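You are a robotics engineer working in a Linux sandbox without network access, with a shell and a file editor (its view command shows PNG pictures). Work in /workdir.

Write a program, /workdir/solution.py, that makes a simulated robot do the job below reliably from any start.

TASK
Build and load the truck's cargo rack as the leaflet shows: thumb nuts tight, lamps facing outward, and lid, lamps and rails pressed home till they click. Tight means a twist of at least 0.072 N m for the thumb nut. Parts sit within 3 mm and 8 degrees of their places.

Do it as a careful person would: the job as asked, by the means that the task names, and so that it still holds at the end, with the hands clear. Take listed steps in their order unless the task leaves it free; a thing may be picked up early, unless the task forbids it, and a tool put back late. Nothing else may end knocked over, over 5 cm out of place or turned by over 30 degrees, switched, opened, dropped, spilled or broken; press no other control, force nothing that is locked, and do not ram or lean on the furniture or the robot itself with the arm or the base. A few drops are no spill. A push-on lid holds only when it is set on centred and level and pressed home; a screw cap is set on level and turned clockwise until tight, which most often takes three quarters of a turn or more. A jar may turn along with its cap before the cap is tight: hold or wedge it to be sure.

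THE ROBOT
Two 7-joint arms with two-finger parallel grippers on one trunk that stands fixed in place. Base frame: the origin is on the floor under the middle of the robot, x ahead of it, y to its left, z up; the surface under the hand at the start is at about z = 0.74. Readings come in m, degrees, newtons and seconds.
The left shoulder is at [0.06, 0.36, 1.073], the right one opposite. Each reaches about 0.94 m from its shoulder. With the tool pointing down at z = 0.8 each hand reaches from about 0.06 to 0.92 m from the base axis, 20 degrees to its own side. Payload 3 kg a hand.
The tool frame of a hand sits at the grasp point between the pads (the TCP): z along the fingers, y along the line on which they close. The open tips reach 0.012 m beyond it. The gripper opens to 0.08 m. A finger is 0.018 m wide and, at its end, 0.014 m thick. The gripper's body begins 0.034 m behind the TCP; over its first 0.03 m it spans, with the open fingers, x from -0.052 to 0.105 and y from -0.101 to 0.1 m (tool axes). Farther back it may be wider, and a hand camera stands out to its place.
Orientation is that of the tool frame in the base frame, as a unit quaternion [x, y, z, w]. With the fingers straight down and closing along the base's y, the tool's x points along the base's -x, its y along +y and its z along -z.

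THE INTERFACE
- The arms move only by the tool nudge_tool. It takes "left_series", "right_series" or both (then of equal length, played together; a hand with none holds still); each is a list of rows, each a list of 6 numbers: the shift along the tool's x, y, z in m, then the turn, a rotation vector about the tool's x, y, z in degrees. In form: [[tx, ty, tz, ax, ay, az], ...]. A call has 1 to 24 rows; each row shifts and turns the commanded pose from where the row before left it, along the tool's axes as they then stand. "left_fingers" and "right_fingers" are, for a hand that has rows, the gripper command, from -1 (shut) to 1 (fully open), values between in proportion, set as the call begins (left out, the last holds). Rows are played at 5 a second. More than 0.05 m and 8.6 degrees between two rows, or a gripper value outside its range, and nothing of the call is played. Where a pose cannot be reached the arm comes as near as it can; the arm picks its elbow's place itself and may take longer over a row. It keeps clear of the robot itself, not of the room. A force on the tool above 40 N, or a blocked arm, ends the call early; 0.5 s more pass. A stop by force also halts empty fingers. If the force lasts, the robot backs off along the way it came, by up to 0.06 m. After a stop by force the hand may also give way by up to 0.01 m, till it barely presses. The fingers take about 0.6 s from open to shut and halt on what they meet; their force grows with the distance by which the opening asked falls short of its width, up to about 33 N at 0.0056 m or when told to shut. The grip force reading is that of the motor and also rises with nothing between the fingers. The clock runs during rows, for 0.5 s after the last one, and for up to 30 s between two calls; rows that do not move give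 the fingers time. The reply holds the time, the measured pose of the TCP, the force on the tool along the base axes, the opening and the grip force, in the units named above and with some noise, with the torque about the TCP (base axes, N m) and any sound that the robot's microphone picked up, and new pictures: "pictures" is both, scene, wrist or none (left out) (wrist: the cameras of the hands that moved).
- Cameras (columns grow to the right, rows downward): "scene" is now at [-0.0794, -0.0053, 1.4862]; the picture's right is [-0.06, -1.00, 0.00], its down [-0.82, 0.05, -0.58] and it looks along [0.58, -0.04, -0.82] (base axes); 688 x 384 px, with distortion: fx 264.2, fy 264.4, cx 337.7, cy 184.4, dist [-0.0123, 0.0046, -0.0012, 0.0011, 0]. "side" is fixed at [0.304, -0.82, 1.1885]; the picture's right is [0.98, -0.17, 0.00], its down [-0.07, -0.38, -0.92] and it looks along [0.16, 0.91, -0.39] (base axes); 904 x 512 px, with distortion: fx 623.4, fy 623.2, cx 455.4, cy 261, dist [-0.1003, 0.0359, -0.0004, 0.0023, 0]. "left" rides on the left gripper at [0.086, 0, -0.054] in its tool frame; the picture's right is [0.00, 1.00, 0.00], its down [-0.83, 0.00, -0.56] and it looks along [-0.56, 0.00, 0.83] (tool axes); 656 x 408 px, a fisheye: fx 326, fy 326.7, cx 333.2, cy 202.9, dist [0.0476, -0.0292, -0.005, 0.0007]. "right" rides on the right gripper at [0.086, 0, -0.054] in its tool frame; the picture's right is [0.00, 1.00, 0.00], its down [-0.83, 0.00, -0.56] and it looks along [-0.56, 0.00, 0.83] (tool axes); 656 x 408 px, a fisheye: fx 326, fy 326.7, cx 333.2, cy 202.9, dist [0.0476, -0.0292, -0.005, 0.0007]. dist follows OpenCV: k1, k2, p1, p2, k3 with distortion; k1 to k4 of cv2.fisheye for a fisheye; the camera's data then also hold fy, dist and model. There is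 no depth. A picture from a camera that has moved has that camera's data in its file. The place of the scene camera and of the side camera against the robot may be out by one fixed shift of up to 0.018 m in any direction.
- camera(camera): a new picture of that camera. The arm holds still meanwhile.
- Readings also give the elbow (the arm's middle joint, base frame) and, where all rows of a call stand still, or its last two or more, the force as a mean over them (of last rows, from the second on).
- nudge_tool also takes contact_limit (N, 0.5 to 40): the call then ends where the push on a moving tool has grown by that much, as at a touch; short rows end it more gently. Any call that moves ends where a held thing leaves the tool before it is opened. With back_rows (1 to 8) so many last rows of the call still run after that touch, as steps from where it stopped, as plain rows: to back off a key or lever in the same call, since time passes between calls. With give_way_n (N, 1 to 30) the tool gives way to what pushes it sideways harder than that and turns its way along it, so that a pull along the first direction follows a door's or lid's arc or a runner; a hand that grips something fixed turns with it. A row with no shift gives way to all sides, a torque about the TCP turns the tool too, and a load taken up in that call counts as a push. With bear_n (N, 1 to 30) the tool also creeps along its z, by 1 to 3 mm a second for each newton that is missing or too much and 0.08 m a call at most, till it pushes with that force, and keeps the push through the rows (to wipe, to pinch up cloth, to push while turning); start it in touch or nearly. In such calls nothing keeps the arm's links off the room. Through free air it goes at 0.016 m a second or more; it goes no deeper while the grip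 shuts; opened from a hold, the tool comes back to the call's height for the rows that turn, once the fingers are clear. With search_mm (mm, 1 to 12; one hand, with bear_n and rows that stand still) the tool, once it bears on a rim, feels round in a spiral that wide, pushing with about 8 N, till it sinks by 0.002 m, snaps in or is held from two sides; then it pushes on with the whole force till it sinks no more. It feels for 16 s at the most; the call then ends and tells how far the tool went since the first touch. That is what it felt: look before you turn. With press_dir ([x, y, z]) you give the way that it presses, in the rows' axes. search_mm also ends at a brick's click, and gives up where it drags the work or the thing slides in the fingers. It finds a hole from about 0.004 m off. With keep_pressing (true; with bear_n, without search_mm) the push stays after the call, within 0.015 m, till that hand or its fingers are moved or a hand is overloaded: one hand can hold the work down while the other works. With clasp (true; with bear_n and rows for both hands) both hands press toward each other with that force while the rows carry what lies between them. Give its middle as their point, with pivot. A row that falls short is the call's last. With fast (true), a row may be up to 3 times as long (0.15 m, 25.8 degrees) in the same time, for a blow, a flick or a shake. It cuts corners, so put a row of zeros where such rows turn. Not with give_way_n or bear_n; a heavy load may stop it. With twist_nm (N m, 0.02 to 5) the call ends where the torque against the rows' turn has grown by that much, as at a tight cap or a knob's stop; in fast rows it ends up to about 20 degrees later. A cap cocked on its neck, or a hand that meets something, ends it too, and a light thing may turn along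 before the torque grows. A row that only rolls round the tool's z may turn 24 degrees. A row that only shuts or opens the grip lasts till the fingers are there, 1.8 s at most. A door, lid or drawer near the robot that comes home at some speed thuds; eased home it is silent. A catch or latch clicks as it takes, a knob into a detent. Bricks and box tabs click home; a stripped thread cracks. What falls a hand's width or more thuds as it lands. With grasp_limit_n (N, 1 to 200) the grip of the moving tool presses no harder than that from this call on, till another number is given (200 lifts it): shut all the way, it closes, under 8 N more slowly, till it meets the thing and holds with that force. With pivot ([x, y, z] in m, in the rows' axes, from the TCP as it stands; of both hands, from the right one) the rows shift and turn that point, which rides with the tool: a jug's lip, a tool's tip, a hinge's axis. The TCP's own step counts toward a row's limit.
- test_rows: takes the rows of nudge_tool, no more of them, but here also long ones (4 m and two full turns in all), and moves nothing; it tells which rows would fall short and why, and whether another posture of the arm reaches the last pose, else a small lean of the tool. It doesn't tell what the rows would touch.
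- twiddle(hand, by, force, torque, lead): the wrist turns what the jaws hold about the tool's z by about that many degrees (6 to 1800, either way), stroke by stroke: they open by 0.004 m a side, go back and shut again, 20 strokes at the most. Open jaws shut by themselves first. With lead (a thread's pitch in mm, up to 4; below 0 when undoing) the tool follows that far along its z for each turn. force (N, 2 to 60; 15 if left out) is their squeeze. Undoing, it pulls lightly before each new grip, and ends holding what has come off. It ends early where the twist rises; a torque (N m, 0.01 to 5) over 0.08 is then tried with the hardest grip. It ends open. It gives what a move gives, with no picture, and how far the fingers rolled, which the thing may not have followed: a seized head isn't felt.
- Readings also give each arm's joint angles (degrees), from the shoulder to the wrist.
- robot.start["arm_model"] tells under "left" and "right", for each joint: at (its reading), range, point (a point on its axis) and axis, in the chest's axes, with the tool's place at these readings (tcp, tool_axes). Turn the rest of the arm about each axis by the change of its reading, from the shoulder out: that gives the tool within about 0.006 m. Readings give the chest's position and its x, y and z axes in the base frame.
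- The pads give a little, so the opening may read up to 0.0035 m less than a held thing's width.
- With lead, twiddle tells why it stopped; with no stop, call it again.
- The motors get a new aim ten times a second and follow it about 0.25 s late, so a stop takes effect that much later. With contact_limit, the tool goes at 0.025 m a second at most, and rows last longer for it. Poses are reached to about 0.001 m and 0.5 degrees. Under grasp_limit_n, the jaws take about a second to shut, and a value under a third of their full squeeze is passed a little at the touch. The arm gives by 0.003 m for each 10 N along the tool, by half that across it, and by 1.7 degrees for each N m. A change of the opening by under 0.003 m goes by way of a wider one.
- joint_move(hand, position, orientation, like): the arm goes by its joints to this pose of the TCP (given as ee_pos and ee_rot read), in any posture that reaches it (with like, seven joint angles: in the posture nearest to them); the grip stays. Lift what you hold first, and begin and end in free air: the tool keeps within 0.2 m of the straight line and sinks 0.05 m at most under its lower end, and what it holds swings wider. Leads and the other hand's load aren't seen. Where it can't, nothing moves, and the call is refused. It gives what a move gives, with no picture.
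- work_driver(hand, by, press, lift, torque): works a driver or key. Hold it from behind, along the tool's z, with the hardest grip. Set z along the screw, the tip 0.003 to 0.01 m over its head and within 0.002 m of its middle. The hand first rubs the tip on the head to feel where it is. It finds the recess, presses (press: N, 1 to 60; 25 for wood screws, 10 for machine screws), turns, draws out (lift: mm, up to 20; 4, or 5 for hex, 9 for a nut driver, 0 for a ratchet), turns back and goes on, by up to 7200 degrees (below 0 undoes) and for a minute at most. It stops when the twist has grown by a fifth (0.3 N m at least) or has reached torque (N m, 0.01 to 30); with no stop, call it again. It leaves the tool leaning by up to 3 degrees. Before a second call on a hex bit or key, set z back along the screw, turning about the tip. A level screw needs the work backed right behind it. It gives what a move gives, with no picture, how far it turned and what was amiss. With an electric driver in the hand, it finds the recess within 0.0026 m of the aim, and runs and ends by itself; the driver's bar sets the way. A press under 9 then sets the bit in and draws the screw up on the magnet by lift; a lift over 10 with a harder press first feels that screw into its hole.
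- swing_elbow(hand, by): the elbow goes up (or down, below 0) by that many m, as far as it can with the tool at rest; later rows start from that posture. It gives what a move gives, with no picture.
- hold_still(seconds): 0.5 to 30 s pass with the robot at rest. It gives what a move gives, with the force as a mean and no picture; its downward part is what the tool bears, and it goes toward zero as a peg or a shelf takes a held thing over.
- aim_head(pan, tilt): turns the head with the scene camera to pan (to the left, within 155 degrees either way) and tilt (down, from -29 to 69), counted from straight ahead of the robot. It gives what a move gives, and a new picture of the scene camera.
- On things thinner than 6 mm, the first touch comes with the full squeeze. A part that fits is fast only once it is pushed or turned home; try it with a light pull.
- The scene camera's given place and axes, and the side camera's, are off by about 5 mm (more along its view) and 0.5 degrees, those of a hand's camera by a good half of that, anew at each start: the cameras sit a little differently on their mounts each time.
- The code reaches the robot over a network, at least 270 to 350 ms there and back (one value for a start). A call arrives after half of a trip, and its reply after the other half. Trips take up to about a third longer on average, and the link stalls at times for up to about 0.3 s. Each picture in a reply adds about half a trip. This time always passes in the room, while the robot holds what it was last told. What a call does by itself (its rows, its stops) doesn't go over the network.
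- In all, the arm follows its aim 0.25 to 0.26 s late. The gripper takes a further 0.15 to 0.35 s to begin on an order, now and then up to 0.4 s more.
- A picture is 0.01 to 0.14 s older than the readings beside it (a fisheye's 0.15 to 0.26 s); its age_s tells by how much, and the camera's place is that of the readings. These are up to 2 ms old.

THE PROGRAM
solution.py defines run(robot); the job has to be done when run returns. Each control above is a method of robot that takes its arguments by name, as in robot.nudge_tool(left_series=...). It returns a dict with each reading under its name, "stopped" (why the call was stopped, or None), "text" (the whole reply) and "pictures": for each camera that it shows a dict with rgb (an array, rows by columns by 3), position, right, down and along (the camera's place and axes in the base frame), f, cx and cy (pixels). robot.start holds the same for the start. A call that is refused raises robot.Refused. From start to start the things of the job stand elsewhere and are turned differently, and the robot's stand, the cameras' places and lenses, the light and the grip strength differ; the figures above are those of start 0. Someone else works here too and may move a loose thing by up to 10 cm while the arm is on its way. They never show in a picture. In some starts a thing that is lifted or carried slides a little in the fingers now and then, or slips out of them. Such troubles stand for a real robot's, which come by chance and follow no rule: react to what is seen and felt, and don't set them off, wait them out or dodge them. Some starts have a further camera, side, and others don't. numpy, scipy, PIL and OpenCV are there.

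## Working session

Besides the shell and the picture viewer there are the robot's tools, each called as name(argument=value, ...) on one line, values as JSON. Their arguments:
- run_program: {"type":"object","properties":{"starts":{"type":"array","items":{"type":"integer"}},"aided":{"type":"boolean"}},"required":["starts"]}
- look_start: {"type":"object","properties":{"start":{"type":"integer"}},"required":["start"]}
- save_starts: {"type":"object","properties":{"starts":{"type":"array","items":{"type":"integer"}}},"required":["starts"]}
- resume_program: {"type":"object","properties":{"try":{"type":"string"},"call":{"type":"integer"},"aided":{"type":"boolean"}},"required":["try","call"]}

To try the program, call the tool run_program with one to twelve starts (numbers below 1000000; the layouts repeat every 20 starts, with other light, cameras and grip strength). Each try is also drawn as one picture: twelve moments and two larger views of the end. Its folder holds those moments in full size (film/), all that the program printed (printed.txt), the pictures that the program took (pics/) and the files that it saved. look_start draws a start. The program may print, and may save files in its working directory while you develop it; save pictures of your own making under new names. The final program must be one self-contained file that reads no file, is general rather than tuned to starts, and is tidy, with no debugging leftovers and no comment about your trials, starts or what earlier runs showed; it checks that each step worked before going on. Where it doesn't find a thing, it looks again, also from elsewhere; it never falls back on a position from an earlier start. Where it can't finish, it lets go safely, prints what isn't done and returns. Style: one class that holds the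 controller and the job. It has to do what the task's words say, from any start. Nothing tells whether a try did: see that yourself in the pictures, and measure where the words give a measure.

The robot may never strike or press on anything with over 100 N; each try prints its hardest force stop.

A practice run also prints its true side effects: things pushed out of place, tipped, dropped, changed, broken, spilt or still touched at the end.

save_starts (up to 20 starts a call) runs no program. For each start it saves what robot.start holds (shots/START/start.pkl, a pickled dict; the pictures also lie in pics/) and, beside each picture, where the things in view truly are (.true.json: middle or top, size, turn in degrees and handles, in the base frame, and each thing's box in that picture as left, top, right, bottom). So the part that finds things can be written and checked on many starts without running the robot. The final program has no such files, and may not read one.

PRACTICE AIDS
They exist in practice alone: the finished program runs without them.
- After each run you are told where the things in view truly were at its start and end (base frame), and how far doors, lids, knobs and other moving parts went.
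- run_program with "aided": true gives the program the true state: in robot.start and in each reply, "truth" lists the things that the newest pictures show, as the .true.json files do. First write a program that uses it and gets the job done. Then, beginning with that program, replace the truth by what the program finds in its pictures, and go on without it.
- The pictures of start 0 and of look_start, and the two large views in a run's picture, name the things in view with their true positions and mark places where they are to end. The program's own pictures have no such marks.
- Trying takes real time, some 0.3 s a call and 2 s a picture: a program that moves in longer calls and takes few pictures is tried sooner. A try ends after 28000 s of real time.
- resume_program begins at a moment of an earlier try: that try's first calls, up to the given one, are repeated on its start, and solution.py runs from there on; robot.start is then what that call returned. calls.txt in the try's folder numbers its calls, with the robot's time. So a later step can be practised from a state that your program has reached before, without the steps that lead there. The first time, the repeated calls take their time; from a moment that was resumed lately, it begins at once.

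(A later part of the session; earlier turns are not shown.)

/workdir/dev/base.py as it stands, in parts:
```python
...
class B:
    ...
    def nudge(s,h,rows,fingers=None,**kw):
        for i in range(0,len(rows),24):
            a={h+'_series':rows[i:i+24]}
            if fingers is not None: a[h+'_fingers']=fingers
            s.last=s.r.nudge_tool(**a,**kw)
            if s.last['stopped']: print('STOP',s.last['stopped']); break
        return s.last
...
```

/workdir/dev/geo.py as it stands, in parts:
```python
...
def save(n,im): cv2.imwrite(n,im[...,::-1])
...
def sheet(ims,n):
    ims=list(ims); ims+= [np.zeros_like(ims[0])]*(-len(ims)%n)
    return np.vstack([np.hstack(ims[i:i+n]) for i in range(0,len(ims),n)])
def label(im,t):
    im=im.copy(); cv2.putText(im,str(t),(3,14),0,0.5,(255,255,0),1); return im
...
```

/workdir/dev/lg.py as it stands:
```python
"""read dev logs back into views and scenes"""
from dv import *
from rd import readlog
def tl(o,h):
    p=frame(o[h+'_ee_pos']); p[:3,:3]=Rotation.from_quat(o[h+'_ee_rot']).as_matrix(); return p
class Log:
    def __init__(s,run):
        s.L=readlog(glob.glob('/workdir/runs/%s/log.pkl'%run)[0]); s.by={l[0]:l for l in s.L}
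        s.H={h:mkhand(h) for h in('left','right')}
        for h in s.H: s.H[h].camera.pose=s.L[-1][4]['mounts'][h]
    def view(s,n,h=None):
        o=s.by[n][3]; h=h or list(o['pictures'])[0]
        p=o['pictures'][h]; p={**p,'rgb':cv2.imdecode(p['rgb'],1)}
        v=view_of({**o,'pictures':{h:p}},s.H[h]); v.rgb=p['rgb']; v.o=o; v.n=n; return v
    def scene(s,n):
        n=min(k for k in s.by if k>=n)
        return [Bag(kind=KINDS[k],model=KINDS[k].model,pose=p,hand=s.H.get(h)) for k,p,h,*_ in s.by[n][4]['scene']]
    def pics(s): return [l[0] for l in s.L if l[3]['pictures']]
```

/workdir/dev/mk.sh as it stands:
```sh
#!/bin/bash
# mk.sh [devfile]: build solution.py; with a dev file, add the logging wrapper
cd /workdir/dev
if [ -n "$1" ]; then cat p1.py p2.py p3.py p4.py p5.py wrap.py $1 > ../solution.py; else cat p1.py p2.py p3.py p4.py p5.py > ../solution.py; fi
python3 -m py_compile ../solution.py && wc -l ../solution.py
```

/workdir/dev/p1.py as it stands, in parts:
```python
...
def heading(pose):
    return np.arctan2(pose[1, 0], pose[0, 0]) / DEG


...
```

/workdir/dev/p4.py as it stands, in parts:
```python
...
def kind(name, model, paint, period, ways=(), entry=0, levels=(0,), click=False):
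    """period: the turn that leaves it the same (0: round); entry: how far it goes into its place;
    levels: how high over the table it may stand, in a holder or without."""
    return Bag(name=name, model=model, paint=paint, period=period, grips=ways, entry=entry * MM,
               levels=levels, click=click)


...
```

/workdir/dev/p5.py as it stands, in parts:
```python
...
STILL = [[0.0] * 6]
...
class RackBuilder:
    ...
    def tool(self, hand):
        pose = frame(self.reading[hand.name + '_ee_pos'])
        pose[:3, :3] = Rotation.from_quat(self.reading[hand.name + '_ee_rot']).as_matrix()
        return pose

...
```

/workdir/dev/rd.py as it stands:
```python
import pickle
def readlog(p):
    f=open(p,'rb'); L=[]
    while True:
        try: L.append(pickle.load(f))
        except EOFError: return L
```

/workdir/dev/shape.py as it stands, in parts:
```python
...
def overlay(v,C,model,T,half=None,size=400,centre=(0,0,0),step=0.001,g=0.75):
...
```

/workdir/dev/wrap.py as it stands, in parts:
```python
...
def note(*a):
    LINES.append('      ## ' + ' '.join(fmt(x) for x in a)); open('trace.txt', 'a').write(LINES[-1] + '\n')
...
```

```bash
cd /workdir; cut -c1-110 runs/009_start2/out.txt; echo; grep -v "left=1 ->" runs/010_start0/trace.txt | cut -c1-230
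```

```text
far  [-1 -1.4 -1.4] [-1.3 -1.1 -1.2] [-1.3 -1.1 -1.2] [  3.  21.   2. 118.  -1.  41.   6.]
back [-1.3 -0.9 -2.5] [-1.1 -1.2 -2.3] [-1.1 -1.2 -2.3] [ 23.  28.   7. 112.  -5.  41.  33.]
down [-0.1 -0.6 -0.6] [-0.2 -0.6 -0.8] [-0.2 -0.6 -0.8] [ 23.  32.   7. 111.  -6.  38.  34.]
feel [-1.1 0.4 0.1] [-1 0.3 0.2] [-1 0.3 0.2] [ 23.  33.   7. 111.  -6.  37.  34.]
tiny [-0.9 0.2 0.3] [-1 0.2 0.3] [-1 0.2 0.3] [ 23.  33.   7. 111.  -6.  37.  34.]
tiny [0.2 0.6 0.4] [0.1 0.5 0.3] [0.1 0.5 0.3] [ 23.  33.   7. 110.  -6.  37.  34.]
far  [-0.6 -0.4 -0.3] [-0.6 -0.2 -0.3] [-0.6 -0.2 -0.3] [  3.  21.   3. 118.  -2.  42.   7.]
back [-1 -0.6 0] [-0.9 -0.5 -0.1] [-0.9 -0.5 0] [ 22.  33.  11. 103.  -8.  45.  17.]
down [0.7 -0.1 0.5] [0.8 -0.1 0.7] [0.7 -0.1 0.6] [ 22.  36.  10. 102.  -9.  42.  17.]
feel [-0.3 -0.6 -0.5] [-0.1 -0.8 -0.2] [-0.1 -0.8 -0.3] [ 22.  38.  10. 102.  -9.  41.  17.]
tiny [-1.1 -0.8 -0.3] [-1.1 -0.8 -0.3] [-1.1 -0.8 -0.3] [ 22.  38.  10. 103.  -9.  41.  17.]
tiny [0.1 -0.8 -0.5] [0.1 -0.8 -0.4] [0.1 -0.8 -0.4] [ 22.  38.  10. 102.  -9.  41.  17.]
far  [0.4 -0.1 1.9] [0.1 -0.2 1.2] [0.1 -0.3 1.2] [  3.  21.   3. 118.  -2.  42.   7.]
back [-0.1 0.7 -0.4] [0 0.3 -0.1] [0 0.3 -0.1] [ 16.  34.  13. 102. -10.  45.  -5.]
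down [-0.2 -0.6 0.2] [-0.3 -0.7 0.6] [-0.3 -0.7 0.6] [ 16.  37.  13. 102. -11.  42.  -5.]
feel [-1.6 -0.1 0.1] [-1.6 -0.2 0.3] [-1.6 -0.2 0.3] [ 17.  38.  12. 102. -12.  41.  -5.]
tiny [-1.2 -1 -0.6] [-1.2 -0.9 -0.6] [-1.2 -0.9 -0.6] [ 17.  38.  12. 102. -12.  41.  -5.]
tiny [-1.3 -0.5 -0.6] [-1.4 -0.6 -0.7] [-1.4 -0.6 -0.7] [ 17.  38.  12. 102. -12.  41.  -5.]
far  [-0.7 -0.3 0] [-0.7 -0.1 0] [-0.7 -0.1 0] [  3.  21.   3. 118.  -1.  42.   7.]
back [0 -0.5 -0.1] [0.1 -0.7 -0.1] [0.1 -0.7 -0.1] [ 16.  32.  17. 107. -13.  44. -19.]
down [-1 -0.2 1.7] [-1.2 -0.1 1.8] [-1.2 -0.1 1.8] [ 17.  34.  16. 107. -14.  41. -18.]
feel [0.2 -0.4 0.2] [0.1 -0.4 0.3] [0.1 -0.5 0.2] [ 17.  36.  16. 107. -15.  39. -18.]
tiny [-0.1 -0.5 0.7] [-0.2 -0.5 0.7] [-0.2 -0.5 0.7] [ 17.  36.  16. 107. -15.  40. -18.]
tiny [-0.2 -1.5 0.6] [-0.2 -1.5 0.6] [-0.2 -1.5 0.7] [ 17.  36.  16. 107. -15.  40. -18.]
far  [0.3 0.6 -0.8] [0.3 0.9 -1.2] [0.3 0.9 -1.1] [  4.  21.   2. 118.  -1.  41.   7.]
back [-1.3 -0.7 -1.4] [-1.1 -1.1 -1.1] [-1.1 -1.1 -1.1] [ 23.  31.   7. 107.  -5.  42.  32.]
down [-0.9 -0.9 -0.8] [-1 -0.9 -0.7] [-1 -0.9 -0.7] [ 23.  34.   6. 107.  -6.  39.  33.]
feel [-0.4 0.1 -0.2] [-0.4 0 -0.2] [-0.4 0 -0.2] [ 23.  35.   6. 107.  -6.  38.  33.]
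tiny [-0.3 -1 0] [-0.3 -0.9 0] [-0.3 -0.9 0] [ 23.  35.   6. 107.  -6.  38.  33.]
tiny [-0.3 -0.5 0.2] [-0.3 -0.6 0.2] [-0.3 -0.6 0.2] [ 23.  35.   6. 106.  -6.  39.  33.]
far  [0.3 -0.4 -0.3] [0.2 -0.3 -0.5] [0.2 -0.3 -0.5] [  3.  21.   3. 118.  -2.  41.   7.]
back [-1.9 -0.1 -0.4] [-1.7 -0.4 -0.1] [-1.7 -0.4 -0.1] [21. 36. 10. 99. -8. 47. 16.]
down [-1.9 -0.8 -0.7] [-1.9 -0.8 -1] [-1.9 -0.9 -1] [22. 39. 10. 98. -9. 44. 16.]
feel [-1.1 0.1 0.5] [-1.2 0.1 0.6] [-1.2 0.1 0.6] [22. 40. 10. 98. -9. 43. 16.]
tiny [-1 0.00 0.6] [-1.1 0.00 0.4] [-1.1 0.00 0.4] [22. 40. 10. 98. -9. 43. 16.]
tiny [-1.1 -1 0.4] [-1.1 -1 0.4] [-1.1 -1 0.4] [22. 40. 10. 98. -9. 43. 16.]
far  [-0.4 -0.1 -0.3] [-0.4 0 -0.2] [-0.4 0 -0.2] [  3.  21.   3. 118.  -2.  41.   7.]
back [-0.9 -0.3 -2.8] [-0.8 -0.7 -2.4] [-0.8 -0.7 -2.5] [ 16.  29.  14. 111. -10.  41.  -4.]
down [-1.2 -0.3 -1.3] [-1.2 -0.2 -0.9] [-1.2 -0.2 -1] [ 17.  32.  13. 111. -11.  38.  -3.]
feel [-0.9 -0.3 -0.2] [-0.9 -0.5 -0.1] [-0.9 -0.5 -0.1] [ 16.  34.  14. 111. -13.  37.  -2.]
tiny [-0.8 -1.6 -0.3] [-0.9 -1.6 -0.3] [-0.9 -1.6 -0.3] [ 16.  34.  14. 111. -13.  37.  -2.]
tiny [-0.7 -1 0.1] [-0.7 -1.1 0.1] [-0.7 -1.1 0.1] [ 16.  34.  14. 110. -13.  37.  -2.]
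far  [0.2 -1.5 2.7] [0.2 -1.2 2.7] [0.2 -1.2 2.7] [  1.  20.   4. 118.  -2.  42.   7.]
back [-1.6 -1.7 0.2] [-1.3 -1.7 0.3] [-1.3 -1.7 0.3] [ 15.  34.  18. 103. -14.  45. -20.]
down [-0.7 -1 1] [-0.6 -1.2 0.9] [-0.6 -1.2 1] [ 15.  37.  17. 103. -15.  42. -19.]
feel [-0.6 -1.2 -0.8] [-0.6 -1.2 -0.8] [-0.6 -1.2 -0.8] [ 16.  38.  17. 103. -16.  41. -19.]
tiny [-1.6 -1.3 -0.8] [-1.6 -1.3 -0.8] [-1.6 -1.3 -0.8] [ 16.  38.  17. 103. -16.  41. -19.]
tiny [-1.6 -1.5 -0.9] [-1.3 -2 -0.7] [-1.3 -2 -0.7] [ 16.  39.  17. 102. -16.  41. -19.]

1 t107/66 nudge left=2 -> [468.7,84.0,790.1] F[0.08,0.5,0.16] M[-0.01,0.03,0.02] w21.1 q3,7=[27,-34]
      ## [200.0, -220.0]
2 t109/69 nudge left=4 twist_n=0.08 -> [468.3,84.4,789.9] F[1.2,0.1,-0.1] M[0.01,0.0,0.01] w21.1 q3,7=[39,-96]
3 t110/71 nudge left=2 fingers=-0.3 -> [468.3,84.4,789.9] F[0.08,0.14,0.05] M[-0.01,0.02,-0.02] w27.9 q3,7=[39,-95]
4 t114/72 nudge left=11 -> [468.2,85.2,790.6] F[0.0,0.4,-0.2] M[-0.04,-0.02,0.0] w27.9 q3,7=[-2,91]
      ## [350.0, -70.0]
5 t115/74 nudge left=2 fingers=-1.0 -> [468.2,83.9,790.5] F[-0.07,-0.37,0.4] M[-0.04,0.0,-0.04] w21.3 q3,7=[-1,91]
6 t118/81 nudge left=11 twist_n=0.08 picture=wrist -> [468.3,84.4,790.0] F[0.1,-0.5,0.2] M[-0.02,-0.04,-0.01] w21.3 q3,7=[39,-96]
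      ## [130.0, -290.0] [([0.433, 0.035, 0.762], -91.0)]
7 t120/83 nudge left=2 fingers=-0.3 -> [468.2,84.4,790.0] F[0.05,-0.07,0.1] M[-0.01,0.01,0.0] w28.3 q3,7=[39,-96]
8 t123/85 nudge left=11 -> [468.7,84.9,790.1] F[-0.7,-0.6,0.4] M[-0.02,0.0,0.01] w28.3 q3,7=[0,92]
      ## [350.0, -70.0]
9 t125/88 nudge left=2 fingers=-1.0 -> [468.6,85.2,789.9] F[-0.03,0.34,0.41] M[-0.03,-0.02,-0.02] w20.9 q3,7=[0,92]
10 t128/96 nudge left=11 twist_n=0.08 picture=wrist -> [468.1,84.8,789.4] F[-1.9,2.7,3.2] M[0.02,-0.04,0.03] w20.9 q3,7=[40,-96]
      ## [130.0, -290.0] [([0.435, 0.037, 0.762], -92.0)]
11 t130/98 nudge left=2 fingers=-0.3 -> [468.2,84.8,790.6] F[0.14,-0.03,-0.29] M[0.04,-0.01,0.0] w27.8 q3,7=[40,-96]
12 t133/100 nudge left=11 -> [469.0,85.6,790.2] F[-0.3,0.9,0.6] M[0.01,0.03,0.01] w27.8 q3,7=[-1,92]
      ## [350.0, -70.0]
13 t134/102 nudge left=2 fingers=-1.0 -> [468.9,84.8,790.2] F[-0.01,-0.06,0.09] M[0.01,-0.02,0.02] w21.3 q3,7=[-1,91]
14 t138/109 nudge left=11 twist_n=0.08 picture=wrist -> [468.1,84.4,789.6] F[0.5,-0.7,-0.3] M[-0.02,0.01,-0.02] w21.3 q3,7=[39,-95]
      ## [130.0, -290.0] [([0.433, 0.035, 0.762], -91.0)]
15 t139/112 nudge left=2 fingers=-0.3 -> [468.1,84.4,789.6] F[0.03,0.19,-0.01] M[0.01,-0.04,0.02] w28.0 q3,7=[39,-96]
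16 t142/114 nudge left=11 -> [468.2,84.3,790.4] F[-0.1,-0.4,-0.5] M[-0.03,0.0,-0.01] w28.0 q3,7=[0,92]
      ## [350.0, -70.0]
17 t144/117 nudge left=2 fingers=-1.0 -> [467.9,84.2,790.2] F[-0.6,0.19,0.26] M[0.06,0.01,0.01] w21.1 q3,7=[0,92]
18 t147/124 nudge left=11 twist_n=0.08 picture=wrist -> [468.1,84.8,789.6] F[-0.6,0.3,0.2] M[-0.01,-0.02,0.0] w21.1 q3,7=[40,-95]
      ## [130.0, -290.0] [([0.434, 0.036, 0.762], -92.0)]
19 t149/125 nudge left=2 fingers=-0.3 -> [468.1,84.8,789.6] F[-0.09,0.15,0.01] M[0.01,0.02,0.07] w28.4 q3,7=[40,-95]
20 t152/127 nudge left=11 -> [468.4,84.2,790.0] F[0.0,-0.7,-0.3] M[0.0,0.03,-0.01] w28.4 q3,7=[-1,92]
      ## [350.0, -70.0]
21 t153/130 nudge left=2 fingers=-1.0 -> [468.3,84.7,790.2] F[-0.05,-0.29,-0.01] M[-0.03,0.01,0.01] w20.8 q3,7=[-1,91]
22 t156/140 nudge left=11 twist_n=0.08 picture=wrist -> [468.5,84.3,789.7] F[-0.9,-1.0,-0.7] M[-0.11,0.04,0.02] w20.8 q3,7=[40,-96]
      ## [130.0, -290.0] [([0.433, 0.036, 0.763], -92.0)]
23 t158/142 nudge left=2 fingers=-0.3 -> [468.8,84.2,790.3] F[0.08,0.14,-0.41] M[0.01,0.0,-0.01] w27.7 q3,7=[40,-95]
24 t161/144 nudge left=11 -> [468.7,85.0,790.0] F[-0.2,-0.8,-0.9] M[-0.02,0.03,-0.04] w27.7 q3,7=[-1,91]
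      ## [350.0, -70.0]
25 t163/147 nudge left=2 fingers=-1.0 -> [468.2,84.8,789.9] F[-0.34,0.26,0.17] M[-0.02,-0.02,-0.02] w21.0 q3,7=[-1,91]
26 t166/155 nudge left=11 twist_n=0.08 picture=wrist -> [468.0,84.3,789.9] F[0.1,-0.4,-0.3] M[0.0,0.0,0.01] w21.0 q3,7=[39,-96]
      ## [130.0, -290.0] [([0.433, 0.036, 0.763], -92.0)]
27 t168/157 nudge left=2 fingers=-0.3 -> [468.0,84.2,790.6] F[-0.11,0.12,-1.0] M[-0.01,0.01,-0.01] w27.9 q3,7=[39,-96]
28 t171/159 nudge left=11 -> [469.0,84.3,790.4] F[-0.2,0.3,-0.2] M[0.01,0.01,-0.02] w27.9 q3,7=[0,92]
      ## [350.0, -70.0]
29 t173/162 nudge left=2 fingers=-1.0 -> [468.8,84.5,790.1] F[0.16,0.0,-0.23] M[0.0,0.05,-0.01] w21.2 q3,7=[0,92]
30 t176/171 nudge left=11 twist_n=0.08 picture=wrist -> [468.5,84.8,789.9] F[-0.4,-0.9,-0.3] M[-0.05,0.01,-0.02] w21.2 q3,7=[40,-95]
      ## [130.0, -290.0] [([0.433, 0.036, 0.763], -93.0)]
31 t177/173 nudge left=2 fingers=-0.3 -> [468.5,84.8,790.1] F[-0.05,0.15,-0.37] M[0.0,-0.03,0.04] w28.2 q3,7=[40,-95]
32 t181/174 nudge left=11 -> [468.5,84.3,790.2] F[0.3,-0.7,0.6] M[0.06,0.0,0.01] w28.2 q3,7=[-1,92]
      ## [350.0, -70.0]
33 t182/177 nudge left=2 fingers=-1.0 -> [468.6,84.6,790.1] F[-0.24,-0.12,0.3] M[-0.01,0.0,-0.01] w20.5 q3,7=[-1,92]
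34 t185/185 nudge left=11 twist_n=0.08 picture=wrist -> [468.3,84.4,789.6] F[-0.8,0.6,-0.5] M[0.02,0.02,0.0] w20.5 q3,7=[39,-95]
      ## [130.0, -290.0] [([0.432, 0.036, 0.762], -93.0)]
35 t187/188 nudge left=2 fingers=-0.3 -> [469.1,84.3,789.8] F[-0.06,0.21,0.43] M[0.02,0.0,-0.01] w27.3 q3,7=[39,-95]
36 t190/189 nudge left=11 -> [468.7,85.1,790.5] F[0.4,-0.3,0.5] M[0.0,-0.01,-0.02] w27.3 q3,7=[0,92]
      ## [350.0, -70.0]
37 t192/191 nudge left=2 fingers=-1.0 -> [468.8,85.0,790.6] F[-0.03,0.11,0.09] M[0.01,-0.03,-0.03] w20.7 q3,7=[0,92]
38 t195/200 nudge left=11 twist_n=0.08 picture=wrist -> [468.7,84.5,790.0] F[0.1,-1.4,-0.2] M[0.02,0.1,0.01] w20.6 q3,7=[40,-95]
      ## [130.0, -290.0] [([0.433, 0.037, 0.762], -94.0)]
39 t197/202 nudge left=2 fingers=-0.3 -> [468.7,84.6,790.0] F[-0.14,0.07,-0.05] M[0.0,-0.03,0.02] w28.1 q3,7=[40,-95]
40 t200/204 nudge left=11 -> [468.5,84.9,790.3] F[-0.5,0.8,0.8] M[-0.02,0.01,-0.01] w28.1 q3,7=[-1,92]
      ## [350.0, -70.0]
41 t201/206 nudge left=2 fingers=-1.0 -> [468.5,84.8,790.3] F[0.19,0.18,0.03] M[0.01,-0.01,0.01] w21.1 q3,7=[0,92]
42 t204/211 nudge left=11 twist_n=0.08 picture=wrist -> [467.7,84.3,790.3] F[-1.0,0.8,0.5] M[0.04,0.01,-0.04] w21.1 q3,7=[23,-13] | stopped in row 8 (left hand): the torque grew by the amount asked; the commanded pose is now the m
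      ## [220.0, -190.0] [([0.431, 0.037, 0.762], -94.0)]
      ## T [-0.01 0.04 -0.00]
49 t211/223 nudge left=1 picture=wrist -> [467.9,84.4,790.3] F[-1.0,-0.3,-0.2] M[-0.03,-0.02,0.08] w21.1 q3,7=[24,-14]
      ## T [-0.01 -0.01 0.01] 111.8 [([0.431, 0.037, 0.762], -94.0)]
56 t218/234 nudge left=1 picture=wrist -> [467.9,84.4,790.3] F[-0.3,0.9,-0.1] M[-0.07,-0.01,0.08] w21.1 q3,7=[24,-16]
      ## T [0.03 0.01 0.01] 109.8 [([0.431, 0.037, 0.762], -94.0)]
63 t225/247 nudge left=1 picture=wrist -> [467.9,84.4,790.3] F[0.3,-0.3,-0.1] M[0.03,0.0,0.06] w21.1 q3,7=[24,-18]
      ## T [0.00 0.00 0.02] 107.8 [([0.431, 0.037, 0.762], -94.0)]
70 t233/259 nudge left=1 picture=wrist -> [467.9,84.4,790.3] F[-0.5,0.2,0.6] M[-0.07,-0.03,0.08] w21.1 q3,7=[25,-20]
      ## T [0.01 0.01 0.01] 105.7 [([0.431, 0.037, 0.762], -94.0)]
77 t240/270 nudge left=1 picture=wrist -> [468.0,84.4,790.3] F[-0.2,-0.6,-0.3] M[-0.03,-0.05,0.1] w21.1 q3,7=[25,-21]
      ## T [-0.01 -0.00 0.04] 103.6 [([0.431, 0.037, 0.762], -94.0)]
84 t247/281 nudge left=1 picture=wrist -> [468.0,84.4,790.3] F[-0.6,0.3,-0.5] M[-0.01,0.03,0.11] w21.1 q3,7=[25,-23]
      ## T [-0.00 0.01 0.03] 101.7 [([0.431, 0.037, 0.762], -94.0)]
91 t254/292 nudge left=1 picture=wrist -> [468.0,84.4,790.3] F[0.0,-0.1,0.6] M[-0.01,-0.03,0.17] w21.1 q3,7=[26,-25]
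      ## T [0.02 0.00 0.02] 99.66 [([0.431, 0.037, 0.762], -94.0)]
98 t262/304 nudge left=1 picture=wrist -> [468.0,84.4,790.3] F[0.7,-0.2,0.4] M[-0.02,0.03,0.19] w21.1 q3,7=[26,-26]
      ## T [0.00 -0.01 0.03] 97.7 [([0.431, 0.037, 0.762], -94.0)]
105 t269/314 nudge left=1 picture=wrist -> [468.0,84.4,790.3] F[0.9,-0.1,-0.2] M[-0.03,0.04,0.15] w21.1 q3,7=[26,-28]
      ## T [0.02 0.01 0.03] 95.68 [([0.431, 0.037, 0.762], -95.0)]
112 t276/325 nudge left=1 picture=wrist -> [468.0,84.5,790.3] F[-0.3,-0.3,-0.8] M[0.05,-0.01,0.15] w21.1 q3,7=[27,-30]
      ## T [-0.02 0.01 0.06] 93.81 [([0.431, 0.037, 0.762], -95.0)]
119 t283/335 nudge left=1 picture=wrist -> [468.0,84.5,790.3] F[-1.3,0.3,0.0] M[-0.02,-0.01,0.15] w21.1 q3,7=[27,-32]
      ## T [-0.01 0.00 0.05] 91.78 [([0.431, 0.037, 0.762], -95.0)]
126 t291/345 nudge left=1 picture=wrist -> [468.0,84.6,790.3] F[0.2,-0.1,1.3] M[0.02,0.0,0.13] w21.1 q3,7=[28,-33]
      ## T [0.03 -0.00 0.04] 89.68 [([0.431, 0.037, 0.762], -95.0)]
133 t298/355 nudge left=1 picture=wrist -> [468.0,84.7,790.3] F[-0.1,-0.8,0.7] M[0.03,-0.03,0.12] w20.9 q3,7=[28,-35]
      ## T [0.04 0.01 0.00] 87.57 [([0.431, 0.037, 0.762], -95.0)]
140 t305/365 nudge left=1 picture=wrist -> [468.0,84.6,790.3] F[-0.3,0.8,-1.2] M[-0.05,-0.04,0.08] w20.9 q3,7=[28,-37]
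      ## T [-0.01 -0.02 -0.01] 85.54 [([0.431, 0.037, 0.762], -95.0)]
147 t314/375 hold_ seconds=2 -> [468.0,84.7,790.3] F[-0.13,0.07,0.09] M[-0.09,-0.03,-0.02] w20.9 q3,7=[28,-37]
      ## hold [-0.09, -0.03, -0.02]
148 t317/379 hold_ seconds=2 -> [468.0,84.7,790.3] F[-0.1,-0.07,0.28] M[-0.04,-0.03,-0.01] w20.9 q3,7=[28,-37]
      ## hold [-0.04, -0.03, -0.01]
149 t320/383 hold_ seconds=2 -> [468.0,84.7,790.3] F[-0.09,0.04,0.41] M[0.07,0.05,0.0] w20.9 q3,7=[28,-37]
      ## hold [0.07, 0.05, 0.0]
150 t321/384 nudge left=2 fingers=-0.3 -> [468.0,84.7,790.3] F[0.09,-0.06,-0.07] M[-0.05,-0.01,-0.05] w27.6 q3,7=[28,-37]
      ## T [0.00 0.01 -0.00]
```

```bash
cd /workdir/dev; python3 -c "
from lg import *
L=readlog('/workdir/runs/010_start0/log.pkl')
for n,name,kw,o,st in L[:-1]:
    t=[(t['name'][:5],t['centre'],t['yaw'],t['tilt']) for t in o.get('truth',[]) if t['name'] in('thumb nut','cargo rack deck') and t['centre'][1]<0.1]
    if o['pictures'] : print(n,round(heading(tl(o,'left')),1),t,o['left_moment'][2],o['left_gripper_width'],o.get('heard'))
print([l[3]['left_moment'][2] for l in L[41:147]])
"
```

```text
6 18.6 [('cargo', [0.433, 0.035, 0.762], -91.0, 0), ('thumb', [0.467, 0.084, 0.784], -13.0, 0)] -0.01 0.0213 None
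10 18.4 [('cargo', [0.435, 0.037, 0.762], -92.0, 0), ('thumb', [0.47, 0.086, 0.784], 126.0, 0)] 0.03 0.0209 None
14 18.6 [('cargo', [0.433, 0.035, 0.762], -91.0, 0), ('thumb', [0.467, 0.084, 0.783], -94.0, 0)] -0.02 0.0213 None
18 18.4 [('cargo', [0.434, 0.036, 0.762], -92.0, 0), ('thumb', [0.469, 0.085, 0.783], 46.0, 0)] 0.0 0.0211 None
22 18.4 [('cargo', [0.433, 0.036, 0.763], -92.0, 0), ('thumb', [0.468, 0.084, 0.782], -175.0, 0)] 0.02 0.0208 None
26 18.4 [('cargo', [0.433, 0.036, 0.763], -92.0, 0), ('thumb', [0.468, 0.085, 0.782], -34.0, 0)] 0.01 0.021 None
30 18.8 [('cargo', [0.433, 0.036, 0.763], -93.0, 0), ('thumb', [0.468, 0.085, 0.781], 106.0, 0)] -0.02 0.0212 None
34 18.4 [('cargo', [0.432, 0.036, 0.762], -93.0, 0), ('thumb', [0.468, 0.084, 0.781], -114.0, 0)] 0.0 0.0205 None
38 18.6 [('cargo', [0.433, 0.037, 0.762], -94.0, 0), ('thumb', [0.469, 0.085, 0.78], 27.0, 0)] 0.01 0.0206 None
42 113.7 [('cargo', [0.431, 0.037, 0.762], -94.0, 0), ('thumb', [0.468, 0.084, 0.78], -98.0, 0)] -0.04 0.0211 None
49 112.0 [('cargo', [0.431, 0.037, 0.762], -94.0, 0), ('thumb', [0.468, 0.084, 0.78], -100.0, 0)] 0.08 0.0211 None
56 110.0 [('cargo', [0.431, 0.037, 0.762], -94.0, 0), ('thumb', [0.468, 0.084, 0.78], -102.0, 0)] 0.08 0.0211 None
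63 107.8 [('cargo', [0.431, 0.037, 0.762], -94.0, 0), ('thumb', [0.468, 0.084, 0.78], -104.0, 0)] 0.06 0.0211 None
70 105.8 [('cargo', [0.431, 0.037, 0.762], -94.0, 0), ('thumb', [0.468, 0.084, 0.78], -106.0, 0)] 0.08 0.0211 None
77 104.0 [('cargo', [0.431, 0.037, 0.762], -94.0, 0), ('thumb', [0.468, 0.084, 0.78], -108.0, 0)] 0.1 0.0211 None
84 101.9 [('cargo', [0.431, 0.037, 0.762], -94.0, 0), ('thumb', [0.468, 0.084, 0.78], -110.0, 0)] 0.11 0.0211 None
91 99.8 [('cargo', [0.431, 0.037, 0.762], -94.0, 0), ('thumb', [0.468, 0.084, 0.78], -112.0, 0)] 0.17 0.0211 None
98 98.0 [('cargo', [0.431, 0.037, 0.762], -94.0, 0), ('thumb', [0.468, 0.084, 0.78], -114.0, 0)] 0.19 0.0211 None
105 96.0 [('cargo', [0.431, 0.037, 0.762], -95.0, 0), ('thumb', [0.468, 0.084, 0.78], -115.0, 0)] 0.15 0.0211 None
112 94.0 [('cargo', [0.431, 0.037, 0.762], -95.0, 0), ('thumb', [0.468, 0.084, 0.78], -115.0, 0)] 0.15 0.0211 None
119 91.9 [('cargo', [0.431, 0.037, 0.762], -95.0, 0), ('thumb', [0.468, 0.084, 0.78], -116.0, 0)] 0.15 0.0211 None
126 89.9 [('cargo', [0.431, 0.037, 0.762], -95.0, 0), ('thumb', [0.468, 0.084, 0.78], -116.0, 0)] 0.13 0.0211 None
133 87.8 [('cargo', [0.431, 0.037, 0.762], -95.0, 0), ('thumb', [0.468, 0.084, 0.78], -116.0, 0)] 0.12 0.0209 None
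140 85.8 [('cargo', [0.431, 0.037, 0.762], -95.0, 0), ('thumb', [0.468, 0.084, 0.78], -116.0, 0)] 0.08 0.0209 None
[-0.04, -0.01, -0.02, -0.02, 0.02, 0.02, -0.01, 0.08, 0.03, 0.05, 0.01, -0.01, -0.03, 0.03, 0.08, 0.04, 0.08, -0.01, -0.04, -0.04, 0.02, 0.06, 0.03, 0.05, -0.01, -0.03, 0.03, 0.04, 0.08, -0.01, 0.06, 0.03, -0.04, -0.03, 0.03, 0.1, 0.08, 0.04, 0.02, 0.05, 0.0, 0.06, 0.11, 0.04, 0.03, 0.04, -0.03, 0.07, 0.02, 0.17, 0.05, -0.03, 0.03, 0.09, 0.03, -0.04, 0.19, 0.09, 0.01, 0.05, 0.02, 0.02, -0.01, 0.15, 0.02, 0.02, 0.04, 0.1, 0.04, -0.01, 0.15, 0.06, 0.06, 0.08, 0.02, 0.12, 0.02, 0.15, 0.06, 0.05, 0.04, 0.02, 0.07, 0.03, 0.13, 0.07, 0.05, -0.01, 0.03, 0.06, 0.05, 0.12, 0.07, 0.03, -0.03, -0.06, -0.02, 0.03, 0.08, 0.01, 0.0, 0.05, 0.02, -0.05, -0.06, -0.02]
```

```bash
cd /workdir/dev; python3 -c "
from lg import *
L=readlog('/workdir/runs/008_start0/log.pkl')
for n,name,kw,o,st in L[29:38]:
    t=[(t['name'][:5],t['centre'],t['yaw'],t['tilt']) for t in o.get('truth',[]) if t['name'] in('thumb nut','cargo rack deck') and t['centre'][1]<0.1]
    print(n,name,t)
"
cat > x3.py <<'E'
def DEV(job, robot):
    r = job.robot
    h = job.hands[0]
    def deck(o): return [(t['centre'], t['yaw']) for t in o.get('truth', []) if t['name'] in ('thumb nut','cargo rack deck') and t['centre'][1]<0.1]
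    def roll(by, step=20, **kw):
        n = int(np.ceil(abs(by) / step))
        o = job.nudge(h, [[0, 0, 0, 0, 0, by / n]] * n, pictures='wrist', **kw); note(heading(job.tool(h)), deck(o))
        return o
    def regrip(by):
        job.nudge(h, STILL * 2, 0.028); roll(-by); job.nudge(h, STILL * 2, 0)
    regrip(60)
    for lim in (0.1, 0.12, 0.14, 0.16, 0.2, 0.25):
        o = roll(48, 2, twist_nm=lim)
        if not o['stopped']: regrip(48)
    for lim in (0.25, 0.3, 0.5):
        regrip(60); roll(60, 10, twist_nm=lim)
    regrip(60); roll(100, 20)
    for lim in (0.06, 0.08, 0.1, 0.13, 0.16, 0.2):
        roll(-24, 2, twist_nm=lim)
E
./mk.sh x3.py; sed -n 72,76p ../runs/010_start0/calls.txt
```

```text
30 nudge_tool [('cargo', [0.434, 0.036, 0.762], -91.0, 0), ('thumb', [0.468, 0.087, 0.804], -84.0, 0)]
31 nudge_tool [('cargo', [0.434, 0.036, 0.762], -91.0, 0), ('thumb', [0.467, 0.086, 0.796], -84.0, 0)]
32 nudge_tool [('cargo', [0.435, 0.036, 0.762], -91.0, 0), ('thumb', [0.469, 0.086, 0.785], -83.0, 0)]
33 twiddle [('cargo', [0.435, 0.038, 0.762], -92.0, 0), ('thumb', [0.469, 0.087, 0.782], -78.0, 0)]
34 twiddle [('cargo', [0.434, 0.041, 0.762], -92.0, 0), ('thumb', [0.468, 0.089, 0.78], 102.0, 0)]
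35 twiddle [('cargo', [0.433, 0.042, 0.762], -92.0, 0), ('thumb', [0.467, 0.091, 0.78], -100.0, 0)]
36 nudge_tool [('cargo', [0.433, 0.042, 0.762], -92.0, 0), ('thumb', [0.467, 0.091, 0.78], -100.0, 0)]
37 nudge_tool [('cargo', [0.433, 0.042, 0.762], -92.0, 0), ('thumb', [0.467, 0.091, 0.78], -100.0, 0)]
38 nudge_tool [('cargo', [0.433, 0.042, 0.762], -92.0, 0), ('thumb', [0.467, 0.091, 0.78], -100.0, 0)]
925 ../solution.py
72 199.6 s nudge_tool
73 201.2 s nudge_tool
74 203.6 s nudge_tool
75 204.8 s nudge_tool
76 205.8 s nudge_tool
```

resume_program(try="010_start0", call=74, aided=true)

```text
start 0: the program ran to its end; ended at 259 s after 31 calls; force stops 0; side effects: cr nut0 is still touched; picture: runs/011_start0/film.png
truly, at the start (base frame, m): cargo rack deck middle [0.434, 0.036, 0.762], turned -91.0 degrees; sand ladder middle [0.343, 0.259, 0.752], turned -105.0 degrees; sand ladder middle [0.403, 0.243, 0.752], turned -105.0 degrees; red jerry can middle [0.497, 0.267, 0.764], turned 2.0 degrees; green jerry can middle [0.475, 0.199, 0.764], turned -18.0 degrees; blue jerry can middle [0.281, 0.058, 0.764], turned 45.0 degrees; model cool box middle [0.356, -0.293, 0.755], turned -180.0 degrees; model gas bottle middle [0.375, -0.207, 0.763], turned -154.0 degrees; model fire extinguisher middle [0.426, -0.194, 0.763], turned 55.0 degrees; model tool chest middle [0.627, -0.202, 0.751], turned -88.0 degrees; thumb nut middle [0.673, 0.268, 0.748], turned -54.0 degrees; thumb nut middle [0.557, 0.202, 0.748], turned -164.0 degrees; cool box lid middle [0.303, -0.107, 0.747], turned 70.0 degrees; model spot lamp middle [0.318, -0.215, 0.757], turned 44.0 degrees; model spot lamp middle [0.281, -0.008, 0.757], turned -33.0 degrees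; model spot lamp middle [0.4, -0.152, 0.757], turned 2.0 degrees
truly, at the end (base frame, m): cargo rack deck middle [0.496, 0.137, 0.762], turned 94.0 degrees; sand ladder middle [0.464, 0.121, 0.764], turned 94.0 degrees; sand ladder middle [0.464, 0.121, 0.769], turned 94.0 degrees; red jerry can middle [0.558, 0.292, 0.764], turned 51.0 degrees; green jerry can middle [0.578, 0.234, 0.764], turned -87.0 degrees; blue jerry can middle [0.254, 0.1, 0.764], turned 67.0 degrees; model cool box middle [0.356, -0.293, 0.755], turned -180.0 degrees; model gas bottle middle [0.375, -0.207, 0.763], turned -154.0 degrees; model fire extinguisher middle [0.426, -0.194, 0.763], turned 55.0 degrees; model tool chest middle [0.627, -0.202, 0.751], turned -88.0 degrees; thumb nut middle [0.467, 0.085, 0.78], turned 60.0 degrees; thumb nut middle [0.582, 0.2, 0.748], turned -98.0 degrees; cool box lid middle [0.303, -0.107, 0.747], turned 70.0 degrees; model spot lamp middle [0.318, -0.215, 0.757], turned 44.0 degrees; model spot lamp middle [0.281, -0.008, 0.757], turned -33.0 degrees; model spot lamp middle [0.4, -0.152, 0.757], turned 2.0 degrees
```

```bash
cd /workdir; sed 's/the torque grew by the amount asked.*/TORQUE/' runs/011_start0/trace.txt | cut -c1-200
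```

```text
1 t205/139 nudge left=2 fingers=-0.3 -> [467.9,84.1,790.1] F[-0.33,-0.33,0.13] M[-0.01,0.0,-0.03] w27.9 q3,7=[23,-13]
2 t207/143 nudge left=3 picture=wrist -> [468.4,84.4,790.1] F[-0.2,0.1,-0.3] M[-0.01,-0.02,-0.01] w27.9 q3,7=[12,38]
      ## 173.9 [([0.431, 0.037, 0.762], -94.0), ([0.468, 0.084, 0.78], -98.0)]
3 t208/145 nudge left=2 fingers=-1.0 -> [468.1,84.1,789.9] F[-0.5,-0.08,0.03] M[-0.07,-0.02,0.0] w21.1 q3,7=[12,37]
4 t210/148 nudge left=24 picture=wrist twist_n=0.1 -> [468.1,84.4,789.9] F[0.2,1.8,0.5] M[0.02,0.02,-0.08] w21.1 q3,7=[12,36] | stopped in row 3 (left hand): TORQUE
      ## 171.7 [([0.431, 0.037, 0.762], -94.0), ([0.468, 0.084, 0.78], -100.0)]
5 t211/154 nudge left=24 picture=wrist twist_n=0.12 -> [468.1,84.3,789.9] F[0.3,0.1,-0.8] M[0.01,0.01,-0.06] w21.1 q3,7=[13,34] | stopped in row 3 (left hand): TORQUE
      ## 170.1 [([0.431, 0.037, 0.762], -94.0), ([0.468, 0.084, 0.78], -102.0)]
6 t213/159 nudge left=24 picture=wrist twist_n=0.14 -> [468.1,84.3,789.9] F[-0.2,-0.6,0.1] M[0.01,0.03,-0.03] w21.1 q3,7=[13,33] | stopped in row 3 (left hand): TORQUE
      ## 168.1 [([0.431, 0.037, 0.762], -94.0), ([0.468, 0.084, 0.78], -103.0)]
7 t214/164 nudge left=24 picture=wrist twist_n=0.16 -> [468.1,84.3,789.9] F[-0.1,0.9,0.0] M[-0.04,-0.03,-0.05] w21.1 q3,7=[13,31] | stopped in row 3 (left hand): TORQUE
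      ## 165.6 [([0.431, 0.037, 0.762], -94.0), ([0.468, 0.084, 0.78], -106.0)]
8 t216/169 nudge left=24 picture=wrist twist_n=0.2 -> [468.1,84.3,789.9] F[0.9,0.4,-0.1] M[-0.07,0.0,-0.08] w21.1 q3,7=[14,27] | stopped in row 3 (left hand): TORQUE
      ## 161.4 [([0.431, 0.037, 0.762], -94.0), ([0.468, 0.084, 0.78], -110.0)]
9 t221/184 nudge left=24 picture=wrist twist_n=0.25 -> [468.3,84.0,790.0] F[-0.2,0.9,0.6] M[-0.01,-0.05,-0.14] w20.6 q3,7=[18,7] | stopped in row 13 (left hand): TORQUE
      ## 138.1 [([0.431, 0.037, 0.762], -94.0), ([0.468, 0.084, 0.78], -116.0)]
10 t223/187 nudge left=2 fingers=-0.3 -> [468.3,84.0,790.0] F[-0.21,0.05,0.09] M[0.0,-0.01,0.01] w27.8 q3,7=[18,8]
11 t224/190 nudge left=3 picture=wrist -> [468.8,84.3,790.4] F[-0.7,-0.4,0.4] M[-0.01,0.02,-0.02] w27.8 q3,7=[7,58]
      ## -161.2 [([0.431, 0.037, 0.762], -94.0), ([0.468, 0.084, 0.78], -116.0)]
12 t226/193 nudge left=2 fingers=-1.0 -> [468.5,84.2,790.2] F[0.29,0.39,0.25] M[0.07,0.04,0.04] w20.6 q3,7=[7,57]
13 t229/202 nudge left=6 picture=wrist twist_n=0.25 -> [468.4,83.7,789.8] F[1.0,0.0,-0.1] M[0.06,0.07,-0.01] w20.9 q3,7=[17,7]
      ## 138.3 [([0.414, 0.059, 0.763], -123.0), ([0.469, 0.083, 0.78], -153.0)]
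14 t231/205 nudge left=2 fingers=-0.3 -> [468.5,83.7,789.8] F[0.23,0.06,-0.08] M[-0.03,-0.01,0.02] w27.9 q3,7=[17,7]
15 t232/208 nudge left=3 picture=wrist -> [468.7,83.9,790.3] F[0.2,-0.2,0.3] M[0.0,-0.02,-0.02] w27.9 q3,7=[6,58]
      ## -161.2 [([0.414, 0.059, 0.762], -123.0), ([0.469, 0.083, 0.78], -153.0)]
16 t234/212 nudge left=2 fingers=-1.0 -> [468.5,83.8,790.0] F[0.12,-0.08,0.15] M[-0.13,-0.01,0.05] w20.8 q3,7=[6,58]
17 t237/221 nudge left=6 picture=wrist twist_n=0.3 -> [468.3,84.0,789.7] F[-1.7,-1.2,-0.5] M[-0.04,0.0,0.09] w20.7 q3,7=[17,6]
      ## 138.1 [([0.409, 0.08, 0.762], -143.0), ([0.469, 0.084, 0.78], -176.0)]
18 t239/223 nudge left=2 fingers=-0.3 -> [468.2,84.2,789.7] F[-0.25,-0.09,0.05] M[-0.03,0.0,0.01] w27.5 q3,7=[17,6]
19 t240/227 nudge left=3 picture=wrist -> [468.5,84.2,790.0] F[-0.1,0.6,-0.3] M[-0.04,0.02,-0.02] w27.5 q3,7=[6,57]
      ## -161.5 [([0.409, 0.08, 0.762], -143.0), ([0.469, 0.084, 0.78], -175.0)]
20 t242/229 nudge left=2 fingers=-1.0 -> [468.4,84.0,790.2] F[0.12,-0.62,0.31] M[-0.17,0.03,0.06] w20.8 q3,7=[5,57]
21 t244/237 nudge left=6 picture=wrist twist_n=0.5 -> [468.0,83.6,789.8] F[-0.6,1.1,-0.4] M[0.01,-0.06,0.02] w20.6 q3,7=[18,8]
      ## 138.2 [([0.468, 0.084, 0.78], 158.0)]
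22 t246/240 nudge left=2 fingers=-0.3 -> [468.0,83.6,789.8] F[-0.06,0.15,-0.08] M[-0.01,0.0,0.03] w27.9 q3,7=[18,7]
23 t247/243 nudge left=3 picture=wrist -> [468.6,84.2,790.4] F[-0.7,1.2,-0.2] M[-0.02,-0.02,-0.02] w27.9 q3,7=[6,58]
      ## -161.2 [([0.468, 0.084, 0.78], 159.0)]
24 t249/246 nudge left=2 fingers=-1.0 -> [468.2,84.4,789.9] F[-0.53,0.21,0.37] M[-0.02,0.03,-0.01] w20.8 q3,7=[6,58]
25 t251/254 nudge left=5 picture=wrist -> [467.5,83.4,789.9] F[0.6,-0.8,0.3] M[-0.05,-0.07,0.19] w20.7 q3,7=[24,-27]
      ## 98.28 [([0.467, 0.085, 0.78], 62.0)]
26 t252/260 nudge left=12 picture=wrist twist_n=0.06 -> [467.4,83.7,789.9] F[0.3,0.3,0.1] M[0.06,0.03,0.14] w20.9 q3,7=[24,-26] | stopped in row 2 (left hand): TORQUE
      ## 99.08 [([0.467, 0.085, 0.78], 61.0)]
27 t254/265 nudge left=12 picture=wrist twist_n=0.08 -> [467.3,83.7,789.9] F[-0.4,0.5,0.5] M[0.06,0.0,0.19] w20.8 q3,7=[24,-26] | stopped in row 2 (left hand): TORQUE
      ## 99.82 [([0.467, 0.085, 0.78], 60.0)]
28 t255/271 nudge left=12 picture=wrist twist_n=0.1 -> [467.3,83.7,789.9] F[-0.9,-0.2,0.1] M[0.02,0.05,0.19] w20.7 q3,7=[24,-24] | stopped in row 3 (left hand): TORQUE
      ## 102.3 [([0.467, 0.085, 0.78], 60.0)]
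29 t256/278 nudge left=12 picture=wrist twist_n=0.13 -> [467.3,83.6,789.9] F[0.0,-0.6,-0.6] M[0.08,0.0,0.1] w20.7 q3,7=[24,-23] | stopped in row 3 (left hand): TORQUE
      ## 103.5 [([0.467, 0.085, 0.78], 59.0)]
30 t258/284 nudge left=12 picture=wrist twist_n=0.16 -> [467.2,83.5,789.8] F[-1.1,0.8,0.5] M[-0.04,-0.03,0.19] w20.7 q3,7=[23,-22] | stopped in row 2 (left hand): TORQUE
      ## 104.3 [([0.467, 0.085, 0.78], 59.0)]
31 t259/290 nudge left=12 picture=wrist twist_n=0.2 -> [467.2,83.3,789.8] F[0.8,0.1,0.9] M[0.04,0.0,0.17] w20.7 q3,7=[23,-21] | stopped in row 3 (left hand): TORQUE
      ## 105.3 [([0.467, 0.085, 0.78], 60.0)]
```

```bash
cd /workdir
cd dev; cat > a3.py <<'E'
from lg import *
ims=[]
g=Log('008_start2'); sc=g.scene(8); ch=[t for t in sc if t.kind.name=='tool chest']
for n in (8,12,17,22,26,31,35):
    v=g.view(n); sc=g.scene(n+1); ch=[t for t in sc if t.kind.name=='tool chest']
    ims.append(label(overlay(v,ch,half=0.035,size=480,scene=v.fingers,step=0.004),n))
g=Log('008_start1')
for n in (36,44,45,49,54):
    v=g.view(n); sc=g.scene(n+1); ch=[t for t in sc if t.kind.name==('cool box' if n<45 else 'lid')]
    ims.append(label(overlay(v,ch,half=0.04,size=480,scene=v.fingers,step=0.004),n))
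save('/workdir/v/a.png',sheet(ims,4))
E
python3 a3.py
```

```text
(no output)
```

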